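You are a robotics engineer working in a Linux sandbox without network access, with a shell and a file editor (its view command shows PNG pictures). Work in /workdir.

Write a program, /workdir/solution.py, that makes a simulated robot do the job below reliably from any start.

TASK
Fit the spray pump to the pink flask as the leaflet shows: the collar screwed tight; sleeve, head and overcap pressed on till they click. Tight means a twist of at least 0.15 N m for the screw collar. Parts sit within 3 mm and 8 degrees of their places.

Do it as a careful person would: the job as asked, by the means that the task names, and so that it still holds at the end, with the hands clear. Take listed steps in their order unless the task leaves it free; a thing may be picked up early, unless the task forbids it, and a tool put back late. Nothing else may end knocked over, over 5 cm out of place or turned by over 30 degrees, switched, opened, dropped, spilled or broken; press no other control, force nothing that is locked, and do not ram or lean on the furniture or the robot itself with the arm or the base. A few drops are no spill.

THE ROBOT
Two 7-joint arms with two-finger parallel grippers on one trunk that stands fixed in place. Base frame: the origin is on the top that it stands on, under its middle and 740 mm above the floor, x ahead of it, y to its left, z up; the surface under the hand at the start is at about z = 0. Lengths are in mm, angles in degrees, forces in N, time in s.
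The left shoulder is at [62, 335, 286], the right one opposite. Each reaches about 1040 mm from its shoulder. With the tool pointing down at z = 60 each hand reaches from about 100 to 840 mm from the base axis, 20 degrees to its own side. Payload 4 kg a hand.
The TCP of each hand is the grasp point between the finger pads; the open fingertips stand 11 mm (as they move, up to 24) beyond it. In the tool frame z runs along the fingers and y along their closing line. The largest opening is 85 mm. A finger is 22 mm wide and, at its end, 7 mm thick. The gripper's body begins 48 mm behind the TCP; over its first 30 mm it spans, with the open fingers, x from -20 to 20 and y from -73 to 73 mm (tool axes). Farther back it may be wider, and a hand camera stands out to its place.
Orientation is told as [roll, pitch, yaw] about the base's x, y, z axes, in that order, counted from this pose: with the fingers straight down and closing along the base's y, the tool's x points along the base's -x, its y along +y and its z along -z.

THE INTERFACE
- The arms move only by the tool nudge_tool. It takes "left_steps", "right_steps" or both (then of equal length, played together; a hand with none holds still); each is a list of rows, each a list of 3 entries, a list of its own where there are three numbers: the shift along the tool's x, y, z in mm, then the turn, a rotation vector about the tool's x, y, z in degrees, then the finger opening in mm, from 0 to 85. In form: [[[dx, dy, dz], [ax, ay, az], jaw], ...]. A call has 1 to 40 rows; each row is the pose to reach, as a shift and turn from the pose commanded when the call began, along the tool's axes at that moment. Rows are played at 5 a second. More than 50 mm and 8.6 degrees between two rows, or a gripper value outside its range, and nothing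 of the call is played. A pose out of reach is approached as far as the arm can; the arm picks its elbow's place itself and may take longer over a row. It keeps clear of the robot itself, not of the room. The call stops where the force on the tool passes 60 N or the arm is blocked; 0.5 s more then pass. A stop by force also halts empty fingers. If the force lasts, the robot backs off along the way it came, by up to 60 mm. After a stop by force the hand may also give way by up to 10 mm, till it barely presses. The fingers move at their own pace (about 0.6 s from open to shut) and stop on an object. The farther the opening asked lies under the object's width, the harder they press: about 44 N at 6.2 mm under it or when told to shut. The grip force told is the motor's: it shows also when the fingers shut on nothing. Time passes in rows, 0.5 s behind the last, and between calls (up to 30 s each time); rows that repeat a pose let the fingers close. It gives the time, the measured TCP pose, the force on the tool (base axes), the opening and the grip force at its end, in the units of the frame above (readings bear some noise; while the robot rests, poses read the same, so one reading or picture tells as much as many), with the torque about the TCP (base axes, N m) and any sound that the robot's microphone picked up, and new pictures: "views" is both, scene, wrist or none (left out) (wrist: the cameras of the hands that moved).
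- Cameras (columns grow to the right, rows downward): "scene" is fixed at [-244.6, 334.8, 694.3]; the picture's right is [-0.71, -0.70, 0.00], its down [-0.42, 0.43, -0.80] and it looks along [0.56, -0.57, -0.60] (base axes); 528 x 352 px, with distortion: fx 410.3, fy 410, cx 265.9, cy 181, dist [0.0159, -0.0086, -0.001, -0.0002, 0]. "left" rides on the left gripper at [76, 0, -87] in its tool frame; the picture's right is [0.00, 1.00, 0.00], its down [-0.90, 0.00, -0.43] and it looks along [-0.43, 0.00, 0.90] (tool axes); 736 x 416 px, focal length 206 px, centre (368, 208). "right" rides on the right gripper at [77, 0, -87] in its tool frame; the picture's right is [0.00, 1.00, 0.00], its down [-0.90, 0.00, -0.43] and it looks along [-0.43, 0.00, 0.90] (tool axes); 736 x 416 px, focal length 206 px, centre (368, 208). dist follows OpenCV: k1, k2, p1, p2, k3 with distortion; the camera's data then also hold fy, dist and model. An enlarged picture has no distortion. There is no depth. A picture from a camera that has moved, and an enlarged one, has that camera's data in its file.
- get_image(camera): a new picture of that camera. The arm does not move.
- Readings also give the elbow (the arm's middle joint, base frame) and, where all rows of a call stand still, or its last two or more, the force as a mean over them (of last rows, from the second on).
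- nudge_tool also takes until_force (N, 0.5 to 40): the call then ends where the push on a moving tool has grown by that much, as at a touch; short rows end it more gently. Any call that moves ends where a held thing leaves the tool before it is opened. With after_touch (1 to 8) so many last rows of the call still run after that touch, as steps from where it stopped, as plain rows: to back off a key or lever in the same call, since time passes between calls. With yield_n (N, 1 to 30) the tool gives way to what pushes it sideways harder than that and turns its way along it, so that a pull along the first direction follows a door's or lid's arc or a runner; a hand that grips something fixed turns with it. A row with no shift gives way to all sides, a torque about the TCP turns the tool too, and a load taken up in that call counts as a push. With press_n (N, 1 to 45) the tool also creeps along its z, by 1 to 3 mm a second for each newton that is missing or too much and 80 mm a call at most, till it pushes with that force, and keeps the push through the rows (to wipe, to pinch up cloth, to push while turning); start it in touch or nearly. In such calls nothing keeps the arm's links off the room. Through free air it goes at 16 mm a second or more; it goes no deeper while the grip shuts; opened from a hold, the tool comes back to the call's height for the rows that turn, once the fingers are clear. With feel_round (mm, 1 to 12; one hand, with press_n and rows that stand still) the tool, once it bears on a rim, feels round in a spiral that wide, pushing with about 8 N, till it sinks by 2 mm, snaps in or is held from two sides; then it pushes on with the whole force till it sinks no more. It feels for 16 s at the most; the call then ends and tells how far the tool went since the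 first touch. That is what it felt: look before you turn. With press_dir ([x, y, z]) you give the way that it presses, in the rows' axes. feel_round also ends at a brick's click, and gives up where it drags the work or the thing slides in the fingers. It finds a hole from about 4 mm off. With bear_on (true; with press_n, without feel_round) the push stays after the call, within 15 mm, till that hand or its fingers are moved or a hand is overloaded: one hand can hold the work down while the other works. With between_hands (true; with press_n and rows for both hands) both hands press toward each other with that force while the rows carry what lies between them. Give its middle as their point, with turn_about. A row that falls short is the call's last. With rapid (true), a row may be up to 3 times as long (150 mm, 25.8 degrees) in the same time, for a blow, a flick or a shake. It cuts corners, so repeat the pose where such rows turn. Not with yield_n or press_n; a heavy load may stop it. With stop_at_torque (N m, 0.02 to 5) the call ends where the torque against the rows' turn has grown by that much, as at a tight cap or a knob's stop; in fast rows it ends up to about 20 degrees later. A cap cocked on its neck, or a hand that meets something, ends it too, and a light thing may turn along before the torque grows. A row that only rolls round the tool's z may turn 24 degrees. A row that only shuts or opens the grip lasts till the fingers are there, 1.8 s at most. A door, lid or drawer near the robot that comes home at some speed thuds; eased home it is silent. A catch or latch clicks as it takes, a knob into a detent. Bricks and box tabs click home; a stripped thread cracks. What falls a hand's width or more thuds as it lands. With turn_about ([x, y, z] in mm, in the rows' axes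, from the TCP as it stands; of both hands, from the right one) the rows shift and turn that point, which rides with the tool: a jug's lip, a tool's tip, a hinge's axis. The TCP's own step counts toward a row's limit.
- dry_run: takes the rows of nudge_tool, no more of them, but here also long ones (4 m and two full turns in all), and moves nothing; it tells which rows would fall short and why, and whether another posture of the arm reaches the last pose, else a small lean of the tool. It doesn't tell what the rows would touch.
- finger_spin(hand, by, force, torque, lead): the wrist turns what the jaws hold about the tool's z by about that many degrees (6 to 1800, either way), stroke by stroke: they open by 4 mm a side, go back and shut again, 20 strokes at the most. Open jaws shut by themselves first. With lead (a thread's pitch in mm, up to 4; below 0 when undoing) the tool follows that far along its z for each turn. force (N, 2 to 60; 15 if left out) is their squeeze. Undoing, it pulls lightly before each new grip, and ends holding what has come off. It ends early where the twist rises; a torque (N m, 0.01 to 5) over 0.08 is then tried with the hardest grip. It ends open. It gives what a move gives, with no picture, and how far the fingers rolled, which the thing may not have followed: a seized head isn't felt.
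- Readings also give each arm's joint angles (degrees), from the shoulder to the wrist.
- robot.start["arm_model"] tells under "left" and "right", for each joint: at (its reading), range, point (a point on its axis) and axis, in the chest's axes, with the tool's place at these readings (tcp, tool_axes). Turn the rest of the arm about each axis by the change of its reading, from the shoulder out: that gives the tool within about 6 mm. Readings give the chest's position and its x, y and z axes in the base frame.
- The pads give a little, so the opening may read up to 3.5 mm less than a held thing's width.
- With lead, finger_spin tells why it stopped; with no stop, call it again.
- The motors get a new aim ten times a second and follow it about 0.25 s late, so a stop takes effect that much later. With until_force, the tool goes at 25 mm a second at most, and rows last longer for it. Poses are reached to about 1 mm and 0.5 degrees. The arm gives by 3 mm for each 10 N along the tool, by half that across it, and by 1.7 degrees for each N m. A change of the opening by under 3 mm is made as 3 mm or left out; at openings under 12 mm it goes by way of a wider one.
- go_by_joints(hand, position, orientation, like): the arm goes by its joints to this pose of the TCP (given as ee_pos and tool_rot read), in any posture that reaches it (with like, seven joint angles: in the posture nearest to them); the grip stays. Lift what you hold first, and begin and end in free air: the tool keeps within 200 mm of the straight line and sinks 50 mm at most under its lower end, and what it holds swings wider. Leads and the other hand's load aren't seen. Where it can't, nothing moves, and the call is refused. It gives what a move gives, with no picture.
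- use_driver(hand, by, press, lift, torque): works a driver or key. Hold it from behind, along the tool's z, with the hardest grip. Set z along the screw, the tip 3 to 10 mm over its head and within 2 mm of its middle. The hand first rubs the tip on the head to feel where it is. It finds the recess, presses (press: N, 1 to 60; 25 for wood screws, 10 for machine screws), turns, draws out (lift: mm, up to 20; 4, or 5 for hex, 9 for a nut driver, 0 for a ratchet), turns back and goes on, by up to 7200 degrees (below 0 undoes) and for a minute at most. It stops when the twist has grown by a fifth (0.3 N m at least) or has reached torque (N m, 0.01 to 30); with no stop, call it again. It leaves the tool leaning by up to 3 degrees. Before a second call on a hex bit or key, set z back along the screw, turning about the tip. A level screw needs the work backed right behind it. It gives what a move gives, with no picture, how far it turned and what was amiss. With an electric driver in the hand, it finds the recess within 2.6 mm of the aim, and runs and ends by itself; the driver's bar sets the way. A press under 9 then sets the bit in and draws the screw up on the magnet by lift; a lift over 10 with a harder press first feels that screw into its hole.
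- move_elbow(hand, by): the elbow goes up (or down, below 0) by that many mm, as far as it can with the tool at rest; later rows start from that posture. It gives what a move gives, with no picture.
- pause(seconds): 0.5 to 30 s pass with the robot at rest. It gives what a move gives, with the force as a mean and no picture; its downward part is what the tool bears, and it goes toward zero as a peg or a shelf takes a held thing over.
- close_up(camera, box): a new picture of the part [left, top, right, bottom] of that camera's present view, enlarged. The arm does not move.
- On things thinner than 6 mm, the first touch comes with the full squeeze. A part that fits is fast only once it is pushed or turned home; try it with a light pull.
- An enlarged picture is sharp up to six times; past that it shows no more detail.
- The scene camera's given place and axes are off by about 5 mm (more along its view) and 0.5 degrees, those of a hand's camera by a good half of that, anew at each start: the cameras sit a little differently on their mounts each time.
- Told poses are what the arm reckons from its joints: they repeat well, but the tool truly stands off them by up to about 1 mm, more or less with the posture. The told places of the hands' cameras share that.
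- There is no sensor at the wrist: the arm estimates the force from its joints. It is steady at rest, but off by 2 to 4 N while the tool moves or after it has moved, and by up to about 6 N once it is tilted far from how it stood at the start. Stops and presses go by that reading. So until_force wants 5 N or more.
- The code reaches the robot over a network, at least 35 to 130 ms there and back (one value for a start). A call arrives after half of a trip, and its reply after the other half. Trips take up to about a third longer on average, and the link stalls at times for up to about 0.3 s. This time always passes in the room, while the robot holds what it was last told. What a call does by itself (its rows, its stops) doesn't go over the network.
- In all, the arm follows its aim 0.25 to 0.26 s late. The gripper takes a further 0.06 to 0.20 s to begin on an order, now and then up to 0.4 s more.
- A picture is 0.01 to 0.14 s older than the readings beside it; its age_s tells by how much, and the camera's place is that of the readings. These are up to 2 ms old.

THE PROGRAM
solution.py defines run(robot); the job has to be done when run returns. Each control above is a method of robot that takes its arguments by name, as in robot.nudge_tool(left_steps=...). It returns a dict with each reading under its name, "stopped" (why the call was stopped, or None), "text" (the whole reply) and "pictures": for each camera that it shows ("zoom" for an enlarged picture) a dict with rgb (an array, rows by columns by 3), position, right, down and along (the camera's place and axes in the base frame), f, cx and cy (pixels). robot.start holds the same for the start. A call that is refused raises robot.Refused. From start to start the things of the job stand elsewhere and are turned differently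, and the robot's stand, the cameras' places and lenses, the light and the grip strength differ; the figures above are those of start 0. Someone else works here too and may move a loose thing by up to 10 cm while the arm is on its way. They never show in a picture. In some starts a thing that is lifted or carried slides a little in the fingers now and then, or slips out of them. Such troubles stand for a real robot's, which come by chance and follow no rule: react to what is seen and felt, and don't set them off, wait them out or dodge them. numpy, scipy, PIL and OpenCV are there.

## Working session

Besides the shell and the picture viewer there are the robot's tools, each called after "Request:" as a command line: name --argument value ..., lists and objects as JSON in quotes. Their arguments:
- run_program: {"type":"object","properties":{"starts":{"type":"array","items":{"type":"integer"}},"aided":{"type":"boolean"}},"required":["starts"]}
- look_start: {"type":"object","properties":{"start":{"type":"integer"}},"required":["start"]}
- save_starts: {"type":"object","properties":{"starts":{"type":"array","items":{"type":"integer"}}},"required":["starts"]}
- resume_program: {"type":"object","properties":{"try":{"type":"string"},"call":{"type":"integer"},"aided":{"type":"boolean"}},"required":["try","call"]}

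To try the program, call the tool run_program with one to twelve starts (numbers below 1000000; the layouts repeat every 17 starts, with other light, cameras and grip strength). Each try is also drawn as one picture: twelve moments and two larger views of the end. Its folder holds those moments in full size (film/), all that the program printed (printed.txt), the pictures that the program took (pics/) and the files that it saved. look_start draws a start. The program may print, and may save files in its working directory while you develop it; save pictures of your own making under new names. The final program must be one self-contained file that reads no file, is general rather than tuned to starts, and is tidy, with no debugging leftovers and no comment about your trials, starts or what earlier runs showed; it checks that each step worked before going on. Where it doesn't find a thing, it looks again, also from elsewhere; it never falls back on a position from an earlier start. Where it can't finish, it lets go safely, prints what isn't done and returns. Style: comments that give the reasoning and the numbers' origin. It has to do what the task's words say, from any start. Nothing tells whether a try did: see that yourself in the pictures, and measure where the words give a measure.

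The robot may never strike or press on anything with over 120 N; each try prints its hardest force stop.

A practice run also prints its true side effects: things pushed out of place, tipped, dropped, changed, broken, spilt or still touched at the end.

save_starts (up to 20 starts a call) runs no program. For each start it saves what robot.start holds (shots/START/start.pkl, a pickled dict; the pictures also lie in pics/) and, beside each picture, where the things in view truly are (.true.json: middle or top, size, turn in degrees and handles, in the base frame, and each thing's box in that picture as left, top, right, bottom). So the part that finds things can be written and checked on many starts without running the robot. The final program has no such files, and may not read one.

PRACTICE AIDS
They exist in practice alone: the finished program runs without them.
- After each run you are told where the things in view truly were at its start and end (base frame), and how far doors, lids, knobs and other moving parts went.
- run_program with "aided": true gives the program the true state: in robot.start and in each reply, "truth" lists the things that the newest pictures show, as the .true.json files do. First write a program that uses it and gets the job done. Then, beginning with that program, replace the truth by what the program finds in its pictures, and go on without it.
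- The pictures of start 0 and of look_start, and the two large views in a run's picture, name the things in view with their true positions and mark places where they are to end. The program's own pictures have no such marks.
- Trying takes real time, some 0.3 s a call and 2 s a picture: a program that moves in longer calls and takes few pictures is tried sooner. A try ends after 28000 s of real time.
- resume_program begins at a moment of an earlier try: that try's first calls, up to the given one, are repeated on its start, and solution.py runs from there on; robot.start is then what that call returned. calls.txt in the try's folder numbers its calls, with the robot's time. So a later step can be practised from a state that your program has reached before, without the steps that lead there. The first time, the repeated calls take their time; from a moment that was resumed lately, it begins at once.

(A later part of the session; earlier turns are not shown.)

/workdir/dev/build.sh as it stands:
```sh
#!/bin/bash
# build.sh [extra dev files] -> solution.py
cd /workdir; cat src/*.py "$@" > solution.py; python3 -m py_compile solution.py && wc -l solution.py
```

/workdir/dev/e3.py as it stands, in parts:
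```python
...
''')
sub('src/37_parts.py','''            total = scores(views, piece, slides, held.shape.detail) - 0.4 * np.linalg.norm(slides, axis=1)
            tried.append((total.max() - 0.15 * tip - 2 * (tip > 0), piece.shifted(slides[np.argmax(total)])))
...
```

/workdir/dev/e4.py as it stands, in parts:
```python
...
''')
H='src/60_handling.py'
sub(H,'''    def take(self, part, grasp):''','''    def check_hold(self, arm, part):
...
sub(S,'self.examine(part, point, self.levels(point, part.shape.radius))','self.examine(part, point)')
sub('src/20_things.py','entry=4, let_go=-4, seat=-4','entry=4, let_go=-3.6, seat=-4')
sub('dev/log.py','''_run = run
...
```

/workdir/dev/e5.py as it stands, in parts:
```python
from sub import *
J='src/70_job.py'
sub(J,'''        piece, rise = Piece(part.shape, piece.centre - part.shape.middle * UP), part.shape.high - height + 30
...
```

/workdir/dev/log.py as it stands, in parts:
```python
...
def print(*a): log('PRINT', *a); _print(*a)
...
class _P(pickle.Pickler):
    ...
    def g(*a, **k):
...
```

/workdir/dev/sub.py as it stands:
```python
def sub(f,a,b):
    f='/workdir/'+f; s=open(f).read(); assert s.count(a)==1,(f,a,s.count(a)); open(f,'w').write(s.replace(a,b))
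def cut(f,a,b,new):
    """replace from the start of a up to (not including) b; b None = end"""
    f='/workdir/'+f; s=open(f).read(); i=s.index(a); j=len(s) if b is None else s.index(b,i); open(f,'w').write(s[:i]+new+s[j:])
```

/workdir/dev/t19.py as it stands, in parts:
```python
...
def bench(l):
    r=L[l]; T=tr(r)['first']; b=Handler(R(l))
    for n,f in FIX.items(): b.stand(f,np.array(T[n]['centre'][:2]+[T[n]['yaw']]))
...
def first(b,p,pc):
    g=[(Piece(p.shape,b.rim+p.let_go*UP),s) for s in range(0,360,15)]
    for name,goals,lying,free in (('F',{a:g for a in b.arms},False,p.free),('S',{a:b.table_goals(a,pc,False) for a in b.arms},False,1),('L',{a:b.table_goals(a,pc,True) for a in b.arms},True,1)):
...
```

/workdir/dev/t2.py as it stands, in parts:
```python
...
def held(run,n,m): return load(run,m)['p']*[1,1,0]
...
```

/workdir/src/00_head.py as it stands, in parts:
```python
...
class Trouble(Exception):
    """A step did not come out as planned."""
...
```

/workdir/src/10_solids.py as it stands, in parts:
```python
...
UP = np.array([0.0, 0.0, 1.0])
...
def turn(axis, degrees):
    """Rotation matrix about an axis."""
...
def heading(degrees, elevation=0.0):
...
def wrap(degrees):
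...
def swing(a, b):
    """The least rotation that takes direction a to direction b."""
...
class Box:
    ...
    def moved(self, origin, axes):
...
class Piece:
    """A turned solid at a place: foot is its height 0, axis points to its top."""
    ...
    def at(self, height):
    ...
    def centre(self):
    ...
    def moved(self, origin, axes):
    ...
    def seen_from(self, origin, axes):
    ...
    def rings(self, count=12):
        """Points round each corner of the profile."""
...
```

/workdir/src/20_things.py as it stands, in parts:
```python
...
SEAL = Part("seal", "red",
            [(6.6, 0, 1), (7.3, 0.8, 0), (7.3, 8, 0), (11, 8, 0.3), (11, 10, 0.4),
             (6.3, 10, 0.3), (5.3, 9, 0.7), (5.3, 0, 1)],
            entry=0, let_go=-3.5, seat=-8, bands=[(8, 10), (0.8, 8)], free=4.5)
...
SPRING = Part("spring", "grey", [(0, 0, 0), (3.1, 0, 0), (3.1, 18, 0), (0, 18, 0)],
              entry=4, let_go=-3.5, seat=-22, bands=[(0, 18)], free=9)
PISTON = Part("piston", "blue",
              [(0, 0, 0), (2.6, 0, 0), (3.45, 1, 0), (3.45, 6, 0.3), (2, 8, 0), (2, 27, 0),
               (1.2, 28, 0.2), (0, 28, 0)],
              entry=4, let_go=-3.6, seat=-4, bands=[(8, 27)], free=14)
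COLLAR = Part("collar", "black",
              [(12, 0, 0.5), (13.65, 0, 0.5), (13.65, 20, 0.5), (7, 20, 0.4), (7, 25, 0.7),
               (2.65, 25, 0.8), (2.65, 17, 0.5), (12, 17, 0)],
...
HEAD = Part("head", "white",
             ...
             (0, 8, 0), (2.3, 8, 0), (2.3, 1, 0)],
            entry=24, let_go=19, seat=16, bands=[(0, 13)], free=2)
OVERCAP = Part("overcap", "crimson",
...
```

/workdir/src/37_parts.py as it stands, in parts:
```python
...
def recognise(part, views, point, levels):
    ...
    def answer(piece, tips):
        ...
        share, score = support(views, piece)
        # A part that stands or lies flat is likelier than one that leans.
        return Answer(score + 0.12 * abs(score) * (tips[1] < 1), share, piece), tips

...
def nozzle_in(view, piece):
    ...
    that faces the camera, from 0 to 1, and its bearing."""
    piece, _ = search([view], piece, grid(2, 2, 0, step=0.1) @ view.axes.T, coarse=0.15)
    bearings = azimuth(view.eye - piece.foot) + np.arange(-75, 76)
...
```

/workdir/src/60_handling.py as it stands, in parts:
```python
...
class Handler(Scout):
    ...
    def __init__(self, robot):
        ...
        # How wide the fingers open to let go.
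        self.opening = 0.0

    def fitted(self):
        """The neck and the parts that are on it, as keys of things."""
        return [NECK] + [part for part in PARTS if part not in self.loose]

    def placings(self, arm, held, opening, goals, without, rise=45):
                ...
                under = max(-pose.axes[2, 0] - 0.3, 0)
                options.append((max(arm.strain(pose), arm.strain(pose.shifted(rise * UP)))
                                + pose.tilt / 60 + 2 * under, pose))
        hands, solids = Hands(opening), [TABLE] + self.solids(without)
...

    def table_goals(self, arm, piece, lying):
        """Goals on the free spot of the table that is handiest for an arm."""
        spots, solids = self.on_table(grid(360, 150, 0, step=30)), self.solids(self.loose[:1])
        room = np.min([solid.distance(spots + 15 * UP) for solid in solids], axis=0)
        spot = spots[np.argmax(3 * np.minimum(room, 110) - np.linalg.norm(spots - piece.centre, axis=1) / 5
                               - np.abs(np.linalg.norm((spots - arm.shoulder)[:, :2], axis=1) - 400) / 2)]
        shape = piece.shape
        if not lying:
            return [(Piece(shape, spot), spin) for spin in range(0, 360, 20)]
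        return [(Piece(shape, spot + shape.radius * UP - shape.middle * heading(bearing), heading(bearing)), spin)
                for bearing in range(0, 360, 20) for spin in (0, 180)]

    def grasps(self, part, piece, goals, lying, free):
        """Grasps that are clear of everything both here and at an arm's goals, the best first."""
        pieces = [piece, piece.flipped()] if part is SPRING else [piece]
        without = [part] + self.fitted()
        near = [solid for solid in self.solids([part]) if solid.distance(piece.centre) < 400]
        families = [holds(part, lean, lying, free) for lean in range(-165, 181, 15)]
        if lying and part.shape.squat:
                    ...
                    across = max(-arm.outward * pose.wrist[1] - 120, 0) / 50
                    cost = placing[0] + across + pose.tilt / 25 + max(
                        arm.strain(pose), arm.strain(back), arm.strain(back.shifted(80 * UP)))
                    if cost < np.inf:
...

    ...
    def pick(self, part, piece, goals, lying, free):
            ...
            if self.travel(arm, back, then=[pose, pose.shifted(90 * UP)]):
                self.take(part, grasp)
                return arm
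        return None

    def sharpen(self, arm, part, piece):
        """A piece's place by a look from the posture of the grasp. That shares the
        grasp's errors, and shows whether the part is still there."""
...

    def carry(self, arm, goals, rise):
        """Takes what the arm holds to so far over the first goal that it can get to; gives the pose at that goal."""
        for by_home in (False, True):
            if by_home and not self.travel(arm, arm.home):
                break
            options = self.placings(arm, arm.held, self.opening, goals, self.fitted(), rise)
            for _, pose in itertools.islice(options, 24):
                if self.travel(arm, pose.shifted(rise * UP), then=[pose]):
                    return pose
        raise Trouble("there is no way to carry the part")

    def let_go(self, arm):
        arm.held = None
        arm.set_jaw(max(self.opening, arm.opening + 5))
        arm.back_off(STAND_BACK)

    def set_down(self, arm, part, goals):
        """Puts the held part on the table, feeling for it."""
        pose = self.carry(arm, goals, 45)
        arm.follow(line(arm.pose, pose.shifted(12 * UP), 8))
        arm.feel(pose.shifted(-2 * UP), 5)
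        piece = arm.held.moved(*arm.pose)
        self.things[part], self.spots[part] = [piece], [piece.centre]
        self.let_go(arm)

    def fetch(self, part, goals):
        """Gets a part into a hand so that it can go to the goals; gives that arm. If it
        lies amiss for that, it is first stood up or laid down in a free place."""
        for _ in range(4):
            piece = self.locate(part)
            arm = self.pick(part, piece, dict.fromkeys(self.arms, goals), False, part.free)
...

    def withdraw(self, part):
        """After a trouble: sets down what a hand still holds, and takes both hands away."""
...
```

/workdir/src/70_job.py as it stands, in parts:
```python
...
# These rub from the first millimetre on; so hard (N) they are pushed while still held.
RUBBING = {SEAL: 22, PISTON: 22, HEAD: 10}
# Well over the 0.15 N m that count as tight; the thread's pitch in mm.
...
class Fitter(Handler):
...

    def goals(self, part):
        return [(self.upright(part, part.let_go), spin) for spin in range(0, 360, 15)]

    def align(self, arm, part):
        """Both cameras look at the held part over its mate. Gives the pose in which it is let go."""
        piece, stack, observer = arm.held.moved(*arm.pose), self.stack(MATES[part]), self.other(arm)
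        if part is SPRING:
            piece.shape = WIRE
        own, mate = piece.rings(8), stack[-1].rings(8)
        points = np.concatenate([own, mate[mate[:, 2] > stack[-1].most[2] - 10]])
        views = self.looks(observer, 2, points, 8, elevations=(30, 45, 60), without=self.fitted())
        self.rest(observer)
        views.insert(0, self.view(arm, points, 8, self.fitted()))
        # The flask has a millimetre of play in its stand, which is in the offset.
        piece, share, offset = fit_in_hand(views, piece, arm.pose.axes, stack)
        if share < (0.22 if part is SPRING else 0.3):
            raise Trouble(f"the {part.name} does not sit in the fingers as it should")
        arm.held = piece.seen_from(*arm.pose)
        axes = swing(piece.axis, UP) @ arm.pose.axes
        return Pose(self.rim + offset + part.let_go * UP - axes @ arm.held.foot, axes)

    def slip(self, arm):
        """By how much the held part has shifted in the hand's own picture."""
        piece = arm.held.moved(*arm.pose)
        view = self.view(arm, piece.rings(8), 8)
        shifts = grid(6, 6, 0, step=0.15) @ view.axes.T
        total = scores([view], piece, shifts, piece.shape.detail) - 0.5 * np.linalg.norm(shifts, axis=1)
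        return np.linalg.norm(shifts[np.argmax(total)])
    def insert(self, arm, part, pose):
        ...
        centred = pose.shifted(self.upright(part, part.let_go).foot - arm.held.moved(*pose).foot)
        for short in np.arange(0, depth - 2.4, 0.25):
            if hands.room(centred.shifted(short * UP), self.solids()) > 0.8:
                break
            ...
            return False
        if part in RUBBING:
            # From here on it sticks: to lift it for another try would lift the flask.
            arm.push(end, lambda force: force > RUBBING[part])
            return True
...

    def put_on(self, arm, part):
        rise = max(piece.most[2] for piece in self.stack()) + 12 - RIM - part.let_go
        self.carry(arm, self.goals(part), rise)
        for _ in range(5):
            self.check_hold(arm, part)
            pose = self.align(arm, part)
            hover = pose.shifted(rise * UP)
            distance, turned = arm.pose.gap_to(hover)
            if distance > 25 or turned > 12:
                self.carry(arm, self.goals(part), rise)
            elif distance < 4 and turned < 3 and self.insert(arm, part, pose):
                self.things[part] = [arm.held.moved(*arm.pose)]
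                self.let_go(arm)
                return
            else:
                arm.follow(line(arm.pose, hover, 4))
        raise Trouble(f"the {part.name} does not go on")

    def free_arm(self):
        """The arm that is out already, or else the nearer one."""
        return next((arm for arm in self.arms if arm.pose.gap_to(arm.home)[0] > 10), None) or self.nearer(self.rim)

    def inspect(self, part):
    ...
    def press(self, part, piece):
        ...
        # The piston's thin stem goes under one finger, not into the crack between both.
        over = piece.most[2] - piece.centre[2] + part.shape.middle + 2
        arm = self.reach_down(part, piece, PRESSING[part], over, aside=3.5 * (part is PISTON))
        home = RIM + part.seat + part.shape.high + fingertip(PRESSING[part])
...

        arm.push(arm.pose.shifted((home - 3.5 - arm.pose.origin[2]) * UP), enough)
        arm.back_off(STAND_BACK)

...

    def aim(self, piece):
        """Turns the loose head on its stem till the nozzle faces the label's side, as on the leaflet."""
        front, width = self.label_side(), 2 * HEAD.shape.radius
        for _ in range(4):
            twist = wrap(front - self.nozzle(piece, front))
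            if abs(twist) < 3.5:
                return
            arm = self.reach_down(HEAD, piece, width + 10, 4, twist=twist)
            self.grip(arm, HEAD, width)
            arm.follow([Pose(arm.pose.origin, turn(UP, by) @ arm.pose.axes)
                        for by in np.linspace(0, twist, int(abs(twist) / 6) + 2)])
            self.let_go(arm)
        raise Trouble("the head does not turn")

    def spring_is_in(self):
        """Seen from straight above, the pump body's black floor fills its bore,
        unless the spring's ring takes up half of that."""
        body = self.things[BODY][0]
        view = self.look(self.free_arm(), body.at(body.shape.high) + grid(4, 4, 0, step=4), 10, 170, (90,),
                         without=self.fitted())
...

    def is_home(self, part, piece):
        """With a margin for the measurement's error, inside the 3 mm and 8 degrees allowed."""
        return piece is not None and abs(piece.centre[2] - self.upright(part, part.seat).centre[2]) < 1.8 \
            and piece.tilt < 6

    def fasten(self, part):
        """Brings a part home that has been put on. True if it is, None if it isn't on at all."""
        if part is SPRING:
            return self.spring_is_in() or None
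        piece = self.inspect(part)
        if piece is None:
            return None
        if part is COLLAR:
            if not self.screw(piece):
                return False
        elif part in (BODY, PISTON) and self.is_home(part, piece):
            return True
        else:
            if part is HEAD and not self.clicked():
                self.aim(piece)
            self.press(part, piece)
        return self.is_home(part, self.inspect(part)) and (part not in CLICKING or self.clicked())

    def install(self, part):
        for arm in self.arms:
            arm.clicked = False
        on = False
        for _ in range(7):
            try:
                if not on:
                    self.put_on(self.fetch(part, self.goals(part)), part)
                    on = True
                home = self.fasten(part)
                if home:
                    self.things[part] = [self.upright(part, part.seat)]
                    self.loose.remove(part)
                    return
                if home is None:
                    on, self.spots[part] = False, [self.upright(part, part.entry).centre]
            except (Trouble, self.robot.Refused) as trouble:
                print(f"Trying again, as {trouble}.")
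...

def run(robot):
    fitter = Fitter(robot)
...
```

```bash
cd /workdir && W=200 dev/L 019_start12 100 200 | grep -v '\] \[' | tail -12; cd dev && cat > e7.py <<'EOF'
from sub import *
H='src/60_handling.py'
sub(H,'''        self.opening = 0.0

''','''        self.opening = 0.0
        # The poses in which taking a part has failed.
        self.failed = []

''')
sub(H,'''                options.append((max(arm.strain(pose), arm.strain(pose.shifted(rise * UP)))
                                + pose.tilt / 60 + 2 * under, pose))''','''                slant = min(goal.tilt, abs(90 - goal.tilt))
                options.append((max(arm.strain(pose), arm.strain(pose.shifted(rise * UP)))
                                + pose.tilt / 60 + 2 * under + slant / 8, pose))''')
cut(H,'    def table_goals','    def grasps','''    def table_goals(self, arm, piece, lying):
        """Goals on the two free spots of the table that are handiest for an arm."""
        spots, solids = self.on_table(grid(360, 150, 0, step=30)), self.solids(self.loose[:1])
        room = np.min([solid.distance(spots + 15 * UP) for solid in solids], axis=0)
        merit = (3 * np.minimum(room, 110) - np.linalg.norm(spots - piece.centre, axis=1) / 5
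                 - np.abs(np.linalg.norm((spots - arm.shoulder)[:, :2], axis=1) - 400) / 2)
        shape, goals = piece.shape, []
        for _ in range(2):
            spot = spots[np.argmax(merit)]
            merit[np.linalg.norm(spots - spot, axis=1) < 120] = -np.inf
            if lying:
                goals += [(Piece(shape, spot + shape.radius * UP - shape.middle * heading(bearing),
                                 heading(bearing)), spin) for bearing in range(0, 360, 20) for spin in (0, 180)]
            else:
                goals += [(Piece(shape, spot), spin) for spin in range(0, 360, 20)]
        return goals

''')
sub(H,'''                    cost = placing[0] + across + pose.tilt / 25 + max(
''','''                    failures = sum(max(pose.gap_to(other)) < 20 for other in self.failed)
                    cost = placing[0] + across + 3 * failures + pose.tilt / 25 + max(
''')
sub(H,'''                self.take(part, grasp)
                return arm''','''                try:
                    self.take(part, grasp)
                except Trouble:
                    self.failed.append(pose)
                    raise
                return arm''')
cut(H,'    def carry(','    def fetch','''    def carry(self, arm, goals, rise):
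        """Takes what the arm holds to so far over the first goal that it can get to.
        Gives the pose at that goal."""
        for _ in range(2):
            options = self.placings(arm, arm.held, self.opening, goals, self.fitted(), rise)
            for _, pose in itertools.islice(options, 24):
                if self.travel(arm, pose.shifted(rise * UP), then=[pose]):
                    return pose
            self.rest(arm)
        raise Trouble("there is no way to carry the part")

    def let_go(self, arm):
        arm.held = None
        arm.set_jaw(max(self.opening, arm.opening + 5))
        arm.back_off(STAND_BACK)

    def lower(self, arm, part):
        """Feels its way straight down till the held part rests on something, and leaves it there."""
        arm.feel(arm.pose.shifted(-(arm.held.moved(*arm.pose).rings(24)[:, 2].min() + 2) * UP), 5)
        piece = arm.held.moved(*arm.pose)
        self.things[part], self.spots[part] = [piece], [piece.centre]
        self.let_go(arm)

    def set_down(self, arm, part, goals):
        pose = self.carry(arm, goals, 45)
        arm.follow(line(arm.pose, pose.shifted(12 * UP), 8))
        arm.settle(pose.shifted(12 * UP))
        self.lower(arm, part)

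''')
cut(H,'    def withdraw',None,'''    def give_up(self, arm, part):
        """Empties a hand. A part that it still holds goes to a free place on the table."""
        if arm.held and arm.gripping():
            piece = arm.held.moved(*arm.pose)
            arm.play(line(arm.pose, arm.pose.shifted(max(RIM + 45 - piece.least[2], 0) * UP), 8))
            for lying in (False, True) if part.shape.squat else (True, False):
                with suppress(Trouble):
                    return self.set_down(arm, part, self.table_goals(arm, piece, lying))
            self.lower(arm, part)
        elif arm.held or arm.pose.gap_to(arm.home)[0] > 10:
            if arm.held:
                self.spots[part] = [arm.pose.origin * [1, 1, 0] + 10 * UP]
            self.let_go(arm)

    def withdraw(self, part):
        """After a trouble, and at the end: takes both hands away, empty."""
        for arm in sorted(self.arms, key=lambda arm: arm.held is not None):
            with suppress(Trouble, self.robot.Refused):
                self.give_up(arm, part)
            with suppress(Trouble, self.robot.Refused):
                self.rest(arm)
''')
J='src/70_job.py'
sub(J,"RUBBING = {SEAL: 22, PISTON: 22, HEAD: 10}","""RUBBING = {SEAL: 22, PISTON: 22, HEAD: 32}
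# By how many degrees these may go in aslant, as their play allows. For a hand that
# has picked one up lying, and so has to stand level, that lifts the wrist over the holders.
SLANTS = {SPRING: 8, PISTON: 4, HEAD: 4}""")
cut(J,'    def goals(','    def slip','''    def goals(self, part):
        upright = self.upright(part, part.let_go)
        slanted = [(Piece(part.shape, upright.foot, heading(bearing, 90 - SLANTS[part])), spin)
                   for bearing in range(0, 360, 10) for spin in (0, 180) if part in SLANTS]
        return [(upright, spin) for spin in range(0, 360, 10)] + slanted

    def align(self, arm, part, axis):
        """Both cameras look at the held part over its mate. Gives the pose in which
        it is let go, with its axis along the given one."""
        piece, stack, observer = arm.held.moved(*arm.pose), self.stack(MATES[part]), self.other(arm)
        if part is SPRING:
            piece.shape = WIRE
        own, mate = piece.rings(8), stack[-1].rings(8)
        points = np.concatenate([own, mate[mate[:, 2] > stack[-1].most[2] - 10]])
        views = self.looks(observer, 2, points, 8, elevations=(30, 45, 60), without=self.fitted())
        self.rest(observer)
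        views.insert(0, self.view(arm, points, 8, self.fitted()))
        # The flask has a millimetre of play in its stand, which is in the offset.
        piece, share, offset = fit_in_hand(views, piece, arm.pose.axes, stack)
        if share < (0.22 if part is SPRING else 0.3):
            raise Trouble(f"the {part.name} does not sit in the fingers as it should")
        arm.held = piece.seen_from(*arm.pose)
        axes = swing(piece.axis, axis) @ arm.pose.axes
        # If it goes in aslant, it is centred halfway along its first 7 mm.
        return Pose(self.rim + offset + (part.let_go + 3.5) * UP - axes @ arm.held.at(3.5), axes)

''')
sub(J,'''        for short in np.arange(0, depth - 2.4, 0.25):
            if hands.room(centred.shifted(short * UP), self.solids()) > 0.8:''','''        # The flat seal stays upright as soon as it is in at all; the others need some depth for that.
        for short in np.arange(0, depth - (0.4 if part is SEAL else 2.4), 0.25):
            if hands.room(centred.shifted(short * UP), self.solids()) > 0.5:''')
sub(J,'''            arm.push(end, lambda force: force > RUBBING[part])''','''            arm.push(end, lambda force: force > RUBBING[part] or self.clicked())''')
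sub(J,'''        if part in RUBBING:
            # From''','''        for each in self.arms:
            each.clicked = False
        if part in RUBBING:
            # From''')
cut(J,'    def put_on','    def free_arm','''    def put_on(self, arm, part):
        rise = max(piece.most[2] for piece in self.stack()) + 12 - RIM - part.let_go
        axis = None
        for _ in range(5):
            if axis is None:
                axis = self.carry(arm, self.goals(part), rise).axes @ arm.held.axis
            self.check_hold(arm, part)
            pose = self.align(arm, part, axis)
            hover = pose.shifted(rise * UP)
            distance, turned = arm.pose.gap_to(hover)
            if distance > 25 or turned > 12:
                # It has shifted so far in the fingers that another posture may suit better.
                axis = None
            elif distance < 4 and turned < 3 and self.insert(arm, part, pose):
                self.things[part] = [arm.held.moved(*arm.pose)]
                self.let_go(arm)
                return
            else:
                arm.follow(line(arm.pose, hover, 4))
        raise Trouble(f"the {part.name} does not go on")

''')
sub(J,"part.shape.middle + 2\n","part.shape.middle + 3\n")
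sub(J,'''        arm.push(arm.pose.shifted((home - 3.5 - arm.pose.origin[2]) * UP), enough)
''','''        # What has borne the greatest force that a push fit may take needs no click to tell.
        arm.clicked |= arm.push(arm.pose.shifted((home - 3.5 - arm.pose.origin[2]) * UP), enough) > FIRM - 3
''')
cut(J,'    def aim(','    def spring_is_in','''    def aim(self, piece):
        """Turns the head on its stem till the nozzle faces the label's side, as on the
        leaflet. Gives the head as it then stands."""
        front, width = self.label_side(), 2 * HEAD.shape.radius
        for _ in range(4):
            twist = wrap(front - self.nozzle(piece, front))
            if abs(twist) < 3.5:
                return piece
            arm = self.reach_down(HEAD, piece, width + 10, 4, twist=twist)
            self.grip(arm, HEAD, width)
            arm.follow([Pose(arm.pose.origin, turn(UP, by) @ arm.pose.axes)
                        for by in np.linspace(0, twist, int(abs(twist) / 6) + 2)])
            self.let_go(arm)
            piece = self.inspect(HEAD)
            if piece is None:
                return None
        raise Trouble("the head does not turn")

''')
cut(J,'    def is_home','def run(','''    def is_home(self, part, piece):
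        """With a margin for the measurement's error, inside the 3 mm and 8 degrees allowed."""
        return (piece is not None and (part not in CLICKING or self.clicked()) and piece.tilt < 6.5
                and abs(piece.centre[2] - self.upright(part, part.seat).centre[2]) < 1.8)

    def fasten(self, part):
        """Brings a part home that has been put on. True if it is, None if it isn't on at all."""
        if part is SPRING:
            return self.spring_is_in() or None
        piece = self.inspect(part)
        if piece is None:
            return None
        if part is COLLAR:
            return self.screw(piece) and self.is_home(part, self.inspect(part))
        # The seal is pressed in any case, since half a millimetre doesn't show on it.
        if part is SEAL or not self.is_home(part, piece):
            self.press(part, piece)
            piece = self.inspect(part)
        if part is HEAD and self.is_home(part, piece):
            piece = self.aim(piece)
        return self.is_home(part, piece)

    def install(self, part):
        on, self.failed = False, []
        for _ in range(8):
            try:
                if not on:
                    self.put_on(self.fetch(part, self.goals(part)), part)
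                    on = True
                home = self.fasten(part)
                if home:
                    self.things[part] = [self.upright(part, part.seat)]
                    self.loose.remove(part)
                    return
                if home is None:
                    on, self.spots[part] = False, [self.upright(part, part.entry).centre]
            except (Trouble, self.robot.Refused) as trouble:
                print(f"Trying again, as {trouble}.")
                self.withdraw(part)
        raise Trouble(f"the {part.name} does not go home")


''')
sub('src/20_things.py','entry=24, let_go=19, seat=16','entry=24, let_go=15, seat=16')
P='src/37_parts.py'
sub(P,"grid(2, 2, 0, step=0.1) @ view.axes.T, coarse=0.15)","grid(3, 3, 0, step=0.1) @ view.axes.T, coarse=0.15)")
sub(P,'''        # A part that stands or lies flat is likelier than one that leans.
        return Answer(score + 0.12 * abs(score) * (tips[1] < 1), share, piece), tips''','''        # A part that stands or lies flat is likelier than one that leans, and the
        # spring's vague outline is little proof of a lean.
        return Answer(score + (0.3 if part is SPRING else 0.12) * abs(score) * (tips[1] < 1), share, piece), tips''')
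EOF
python3 e7.py && sed -i 's/g=\[(Piece(p.shape,b.rim+p.let_go\*UP),s) for s in range(0,360,15)\]/g=b.goals(p)/; s/b=Handler(R(l))/b=Fitter(R(l))/' t19.py && time python3 t19.py 2>&1 | cut -c1-330
```

```text
 137 [87] examine seal [422.58 5.87 6 ] -> <[423.36 8.39 0 ] ax[0 0 1.]> T[423, 7, 5] tilt0 z[0, 10] 
 158 [102] take seal G(left held<[-1 0 28.69] ax[0 0 -1.]> spin222 open32) -> None w21.6 ([424 8.1 65 ] t0.1 y-48) T[424, 8, 41] tilt0 z[36, 46] 
 161 [104] carry left [24] 15.50 -> ([350.61 50.1 132.9 ] t0.1 y-45) 
 171 [113] align left seal -> ([350.13 50.02 131.27] t0.8 y-45) now([350.4 50.1 149 ] t0.2 y-45) held<[-1.47 -0.95 27.21] ax[0.01 -0 -1 ]> T[350, 50, 127] tilt0 z[122, 132] 
 171 [113] insert left seal ([350.13 50.02 131.27] t0.8 y-45) RAISED Trouble('the seal sits too deep in the fingers') T[350, 50, 127] tilt0 z[122, 132]
 171 [113] PRINT Trying again, as the seal sits too deep in the fingers.
 177 [116] carry left [18] 45 RAISED Trouble('there is no way to carry the part')
 177 [116] set_down left seal [18] RAISED Trouble('there is no way to carry the part') T[460, 349, 379] tilt0 z[374, 384]
 179 [118] carry left [36] 45 RAISED Trouble('there is no way to carry the part')
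 179 [118] set_down left seal [36] RAISED Trouble('there is no way to carry the part') T[460, 349, 378] tilt0 z[373, 383]
 179 [118] withdraw seal -> None T[460, 349, 378] tilt0 z[373, 383] 
 186 [124] examine seal [423.36 8.39 5 ] -> None T[300, -52, 61] tilt0 z[56, 66] cpu3
0 | spring Fr a-15 t15 c2.1 x2.3 room5.1 low9.2 8s | collar Fr a-15 t15 c0.8 x0.7 room12.3 low5.7 1s | sleeve Fr a-15 t15 c0.8 x1.1 room13.6 low6.9 1s
1 | seal Fl a-15 t15 c1.1 x4.9 room9.7 low4.7 1s | pump body Fl a-15 t15 c0.9 x8.5 room9.4 low91.4 1s | spring Fr a0 t0 c1.0 x0.0 room20.3 low9.0 2s | piston Fr a0 t0 c0.0 x0.0 room9.8 low30.0 1s | collar Ll a135 t45 c0.8 x2.1 room5.2 low5.4 6s | sleeve Fl a0 t0 c0.0 x0.0 room8.4 low8.3 1s | head Fl a0 t0 c0.4 x0.0 room7.3 low2.
2 | pump body Fl a-15 t15 c0.9 x8.5 room9.4 low91.4 1s | head Fr a-30 t29 c3.0 x9.9 room5.0 low17.6 34s | overcap Fl a-75 t16 c0.8 x0.3 room14.4 low7.5 1s
3 | spring Fr a90 t0 c4.3 x-14.8 room4.8 low0.8 6s | piston Fl a-15 t15 c0.9 x2.7 room10.1 low30.2 1s
4 | seal Fl a-15 t15 c1.1 x4.9 room10.9 low4.7 1s | pump body Fl a-30 t30 c0.8 x16.1 room7.2 low89.2 1s | spring Fl a-15 t15 c2.0 x5.3 room50.9 low9.2 2s | sleeve Fr a-15 t15 c0.8 x1.1 room13.5 low6.9 1s | head Fr a0 t0 c1.5 x-6.2 room4.9 low5.2 30s
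5 | collar Fr a0 t28 c0.3 x-4.7 room5.1 low3.8 6s | sleeve Fr a-30 t30 c0.8 x1.9 room23.7 low5.1 1s | head Fr a-15 t15 c1.4 x5.5 room33.2 low2.2 1s
6 | sleeve Fr a-30 t30 c0.8 x1.9 room20.6 low5.1 1s | overcap Fr a-15 t15 c0.8 x3.7 room45.8 low26.3 1s
7 | pump body Fr a30 t30 c0.8 x-16.1 room7.2 low89.2 1s | piston Fr a15 t15 c0.9 x-2.7 room10.1 low30.2 1s | collar Fr a15 t15 c0.8 x-0.7 room23.3 low5.7 1s
8 | seal Fl a-15 t15 c1.1 x4.9 room23.2 low4.7 1s | pump body Fl a-15 t15 c0.9 x8.5 room9.4 low91.4 1s | spring Fl a-30 t30 c2.0 x7.7 room7.5 low9.1 3s | piston Fl a-15 t15 c0.9 x2.7 room10.1 low30.2 1s | collar Fr a-30 t30 c0.8 x1.3 room25.9 low4.1 1s | head Fl a0 t0 c0.4 x0.0 room5.0 low2.0 5s
9 | pump body Fl a-15 t15 c0.9 x8.5 room9.4 low91.4 1s
10 | pump body Fl a-15 t15 c0.9 x8.5 room9.4 low91.4 1s | head Fr a-15 t15 c2.2 x8.7 room3.4 low3.0 23s | overcap Fr a-15 t15 c0.8 x3.7 room39.8 low26.3 1s
11 | seal Fl a-15 t15 c1.1 x4.9 room56.0 low4.7 1s | pump body Fl a-30 t30 c0.8 x16.1 room7.2 low89.2 1s | sleeve Fl a0 t0 c0.0 x0.0 room5.0 low8.3 3s | head Ll a90 t6 c2.8 x-3.0 room1.1 low4.0 21s
12 | piston Fl a-15 t15 c0.9 x2.7 room10.1 low30.2 2s | collar Fr a-90 t18 c1.0 x3.6 room15.3 low2.1 1s | head Fr a-15 t15 c1.4 x5.5 room56.0 low2.2 2s | overcap Fl a-90 t0 c0.8 x8.2 room20.0 low11.6 1s
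13 | seal Fl a-15 t15 c1.1 x4.9 room40.0 low4.7 1s | pump body Fl a-30 t30 c0.8 x16.1 room7.2 low89.2 1s | sleeve Fr a15 t15 c1.7 x6.9 room5.3 low5.2 50s | overcap Fr a-15 t15 c0.8 x3.7 room11.7 low26.3 1s
14 | pump body Fl a-15 t15 c0.9 x8.5 room9.4 low91.4 1s | spring Fl a-15 t15 c2.0 x5.3 room5.6 low9.2 2s | sleeve Fr a-15 t15 c0.8 x1.1 room56.0 low6.9 1s | overcap Fl a-90 t0 c0.8 x8.2 room38.1 low11.6 1s
15 | pump body Fl a-15 t15 c0.9 x8.5 room9.4 low91.4 1s | head Fr a-15 t15 c1.4 x5.5 room17.4 low2.2 2s | overcap Fr a-15 t15 c0.8 x3.7 room47.0 low26.3 1s
16 | spring Fl a-15 t15 c2.0 x5.3 room25.0 low9.2 2s | sleeve Fr a0 t27 c0.0 x0.0 room8.6 low5.9 1s
real	3m8.787s
user	5m58.092s
sys	0m0.287s
```

```bash
cd /workdir/dev && cat > t36.py <<'EOF'
from t19 import *
for l in range(17):
    b,P=bench(l)
    for a in b.arms: a.pose=a.home; a.elbow=a.posture(a.home)[0]; a.jaw=18
    del b.things[SEAL]; out=[]
    for arm in b.arms:
        arm.held=Piece(SEAL.shape,[-1.47,-.95,27.2],-UP); g=b.table_goals(arm,Piece(SEAL.shape,b.rim+40*UP),False)
        for gg in (g[:18],g[18:]):
            pl=list(b.placings(arm,arm.held,32,gg,b.fitted()))
            out.append((arm.side[0],gg[0][0].foot[:2].round().tolist(),len(pl),sum(arm.route(p.shifted(45*UP),b.around(arm)) is not None for _,p in pl[:4])))
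        arm.held=None
    print(l,*out)
EOF
python3 t36.py
```

```text
0 ('l', [150.0, -160.0], 16, 4) ('l', [150.0, -40.0], 16, 4) ('r', [450.0, -430.0], 16, 4) ('r', [150.0, 140.0], 16, 4)
1 ('l', [130.0, -120.0], 16, 4) ('l', [340.0, 90.0], 16, 4) ('r', [400.0, -240.0], 16, 4) ('r', [370.0, -360.0], 0, 0)
2 ('l', [440.0, 190.0], 16, 4) ('l', [200.0, -20.0], 16, 4) ('r', [200.0, -20.0], 16, 4) ('r', [380.0, -410.0], 4, 4)
3 ('l', [200.0, 110.0], 0, 0) ('l', [410.0, 170.0], 16, 4) ('r', [200.0, 110.0], 16, 4) ('r', [470.0, -310.0], 16, 4)
4 ('l', [150.0, -150.0], 16, 4) ('l', [180.0, -30.0], 16, 4) ('r', [450.0, -270.0], 16, 4) ('r', [150.0, -150.0], 0, 0)
5 ('l', [450.0, 250.0], 16, 4) ('l', [330.0, 280.0], 0, 0) ('r', [180.0, -80.0], 0, 0) ('r', [300.0, 280.0], 16, 4)
6 ('l', [250.0, 230.0], 0, 0) ('l', [250.0, 50.0], 16, 4) ('r', [400.0, -460.0], 16, 4) ('r', [250.0, 50.0], 16, 4)
7 ('l', [390.0, 100.0], 16, 4) ('l', [540.0, 100.0], 16, 4) ('r', [240.0, 100.0], 16, 4) ('r', [360.0, 100.0], 16, 4)
8 ('l', [450.0, 380.0], 16, 4) ('l', [420.0, 260.0], 16, 4) ('r', [150.0, 140.0], 16, 4) ('r', [420.0, -310.0], 16, 4)
9 ('l', [200.0, -80.0], 16, 4) ('l', [380.0, 310.0], 0, 0) ('r', [500.0, -410.0], 16, 4) ('r', [200.0, -80.0], 0, 0)
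10 ('l', [200.0, -30.0], 16, 4) ('l', [470.0, 300.0], 16, 4) ('r', [200.0, 30.0], 16, 4) ('r', [200.0, -90.0], 0, 0)
11 ('l', [450.0, 410.0], 16, 4) ('l', [360.0, 230.0], 0, 0) ('r', [390.0, -310.0], 7, 4) ('r', [180.0, -40.0], 0, 0)
12 ('l', [200.0, -130.0], 16, 4) ('l', [200.0, 80.0], 0, 0) ('r', [200.0, 80.0], 16, 4) ('r', [200.0, -130.0], 0, 0)
13 ('l', [450.0, 290.0], 16, 4) ('l', [450.0, 410.0], 16, 4) ('r', [180.0, -10.0], 16, 4) ('r', [390.0, 290.0], 16, 4)
14 ('l', [200.0, -40.0], 16, 4) ('l', [200.0, -160.0], 16, 4) ('r', [200.0, 20.0], 16, 4) ('r', [200.0, -100.0], 0, 0)
15 ('l', [200.0, -50.0], 16, 4) ('l', [440.0, 430.0], 16, 4) ('r', [200.0, 40.0], 16, 4) ('r', [200.0, 160.0], 16, 4)
16 ('l', [450.0, 410.0], 16, 4) ('l', [150.0, -100.0], 16, 4) ('r', [150.0, 140.0], 16, 4) ('r', [420.0, -310.0], 16, 4)
```

```bash
cd /workdir/dev && cat > e8.py <<'EOF'
from sub import *
sub('src/60_handling.py','''        merit = (3 * np.minimum(room, 110) - np.linalg.norm(spots - piece.centre, axis=1) / 5
                 - np.abs(np.linalg.norm((spots - arm.shoulder)[:, :2], axis=1) - 400) / 2)
''','''        # From 380 to 600 mm off the shoulder, the hand can both stand upright and lean.
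        awkward = np.maximum(np.abs(np.linalg.norm((spots - arm.shoulder)[:, :2], axis=1) - 490) - 110, 0)
        merit = 3 * np.minimum(room, 110) - 4 * awkward - np.linalg.norm(spots - piece.centre, axis=1) / 5
''')
EOF
python3 e8.py; python3 t36.py | grep -c ', 0, 0)'; cd ..; dev/build.sh dev/log.py
```

```text
2
2318 solution.py
```

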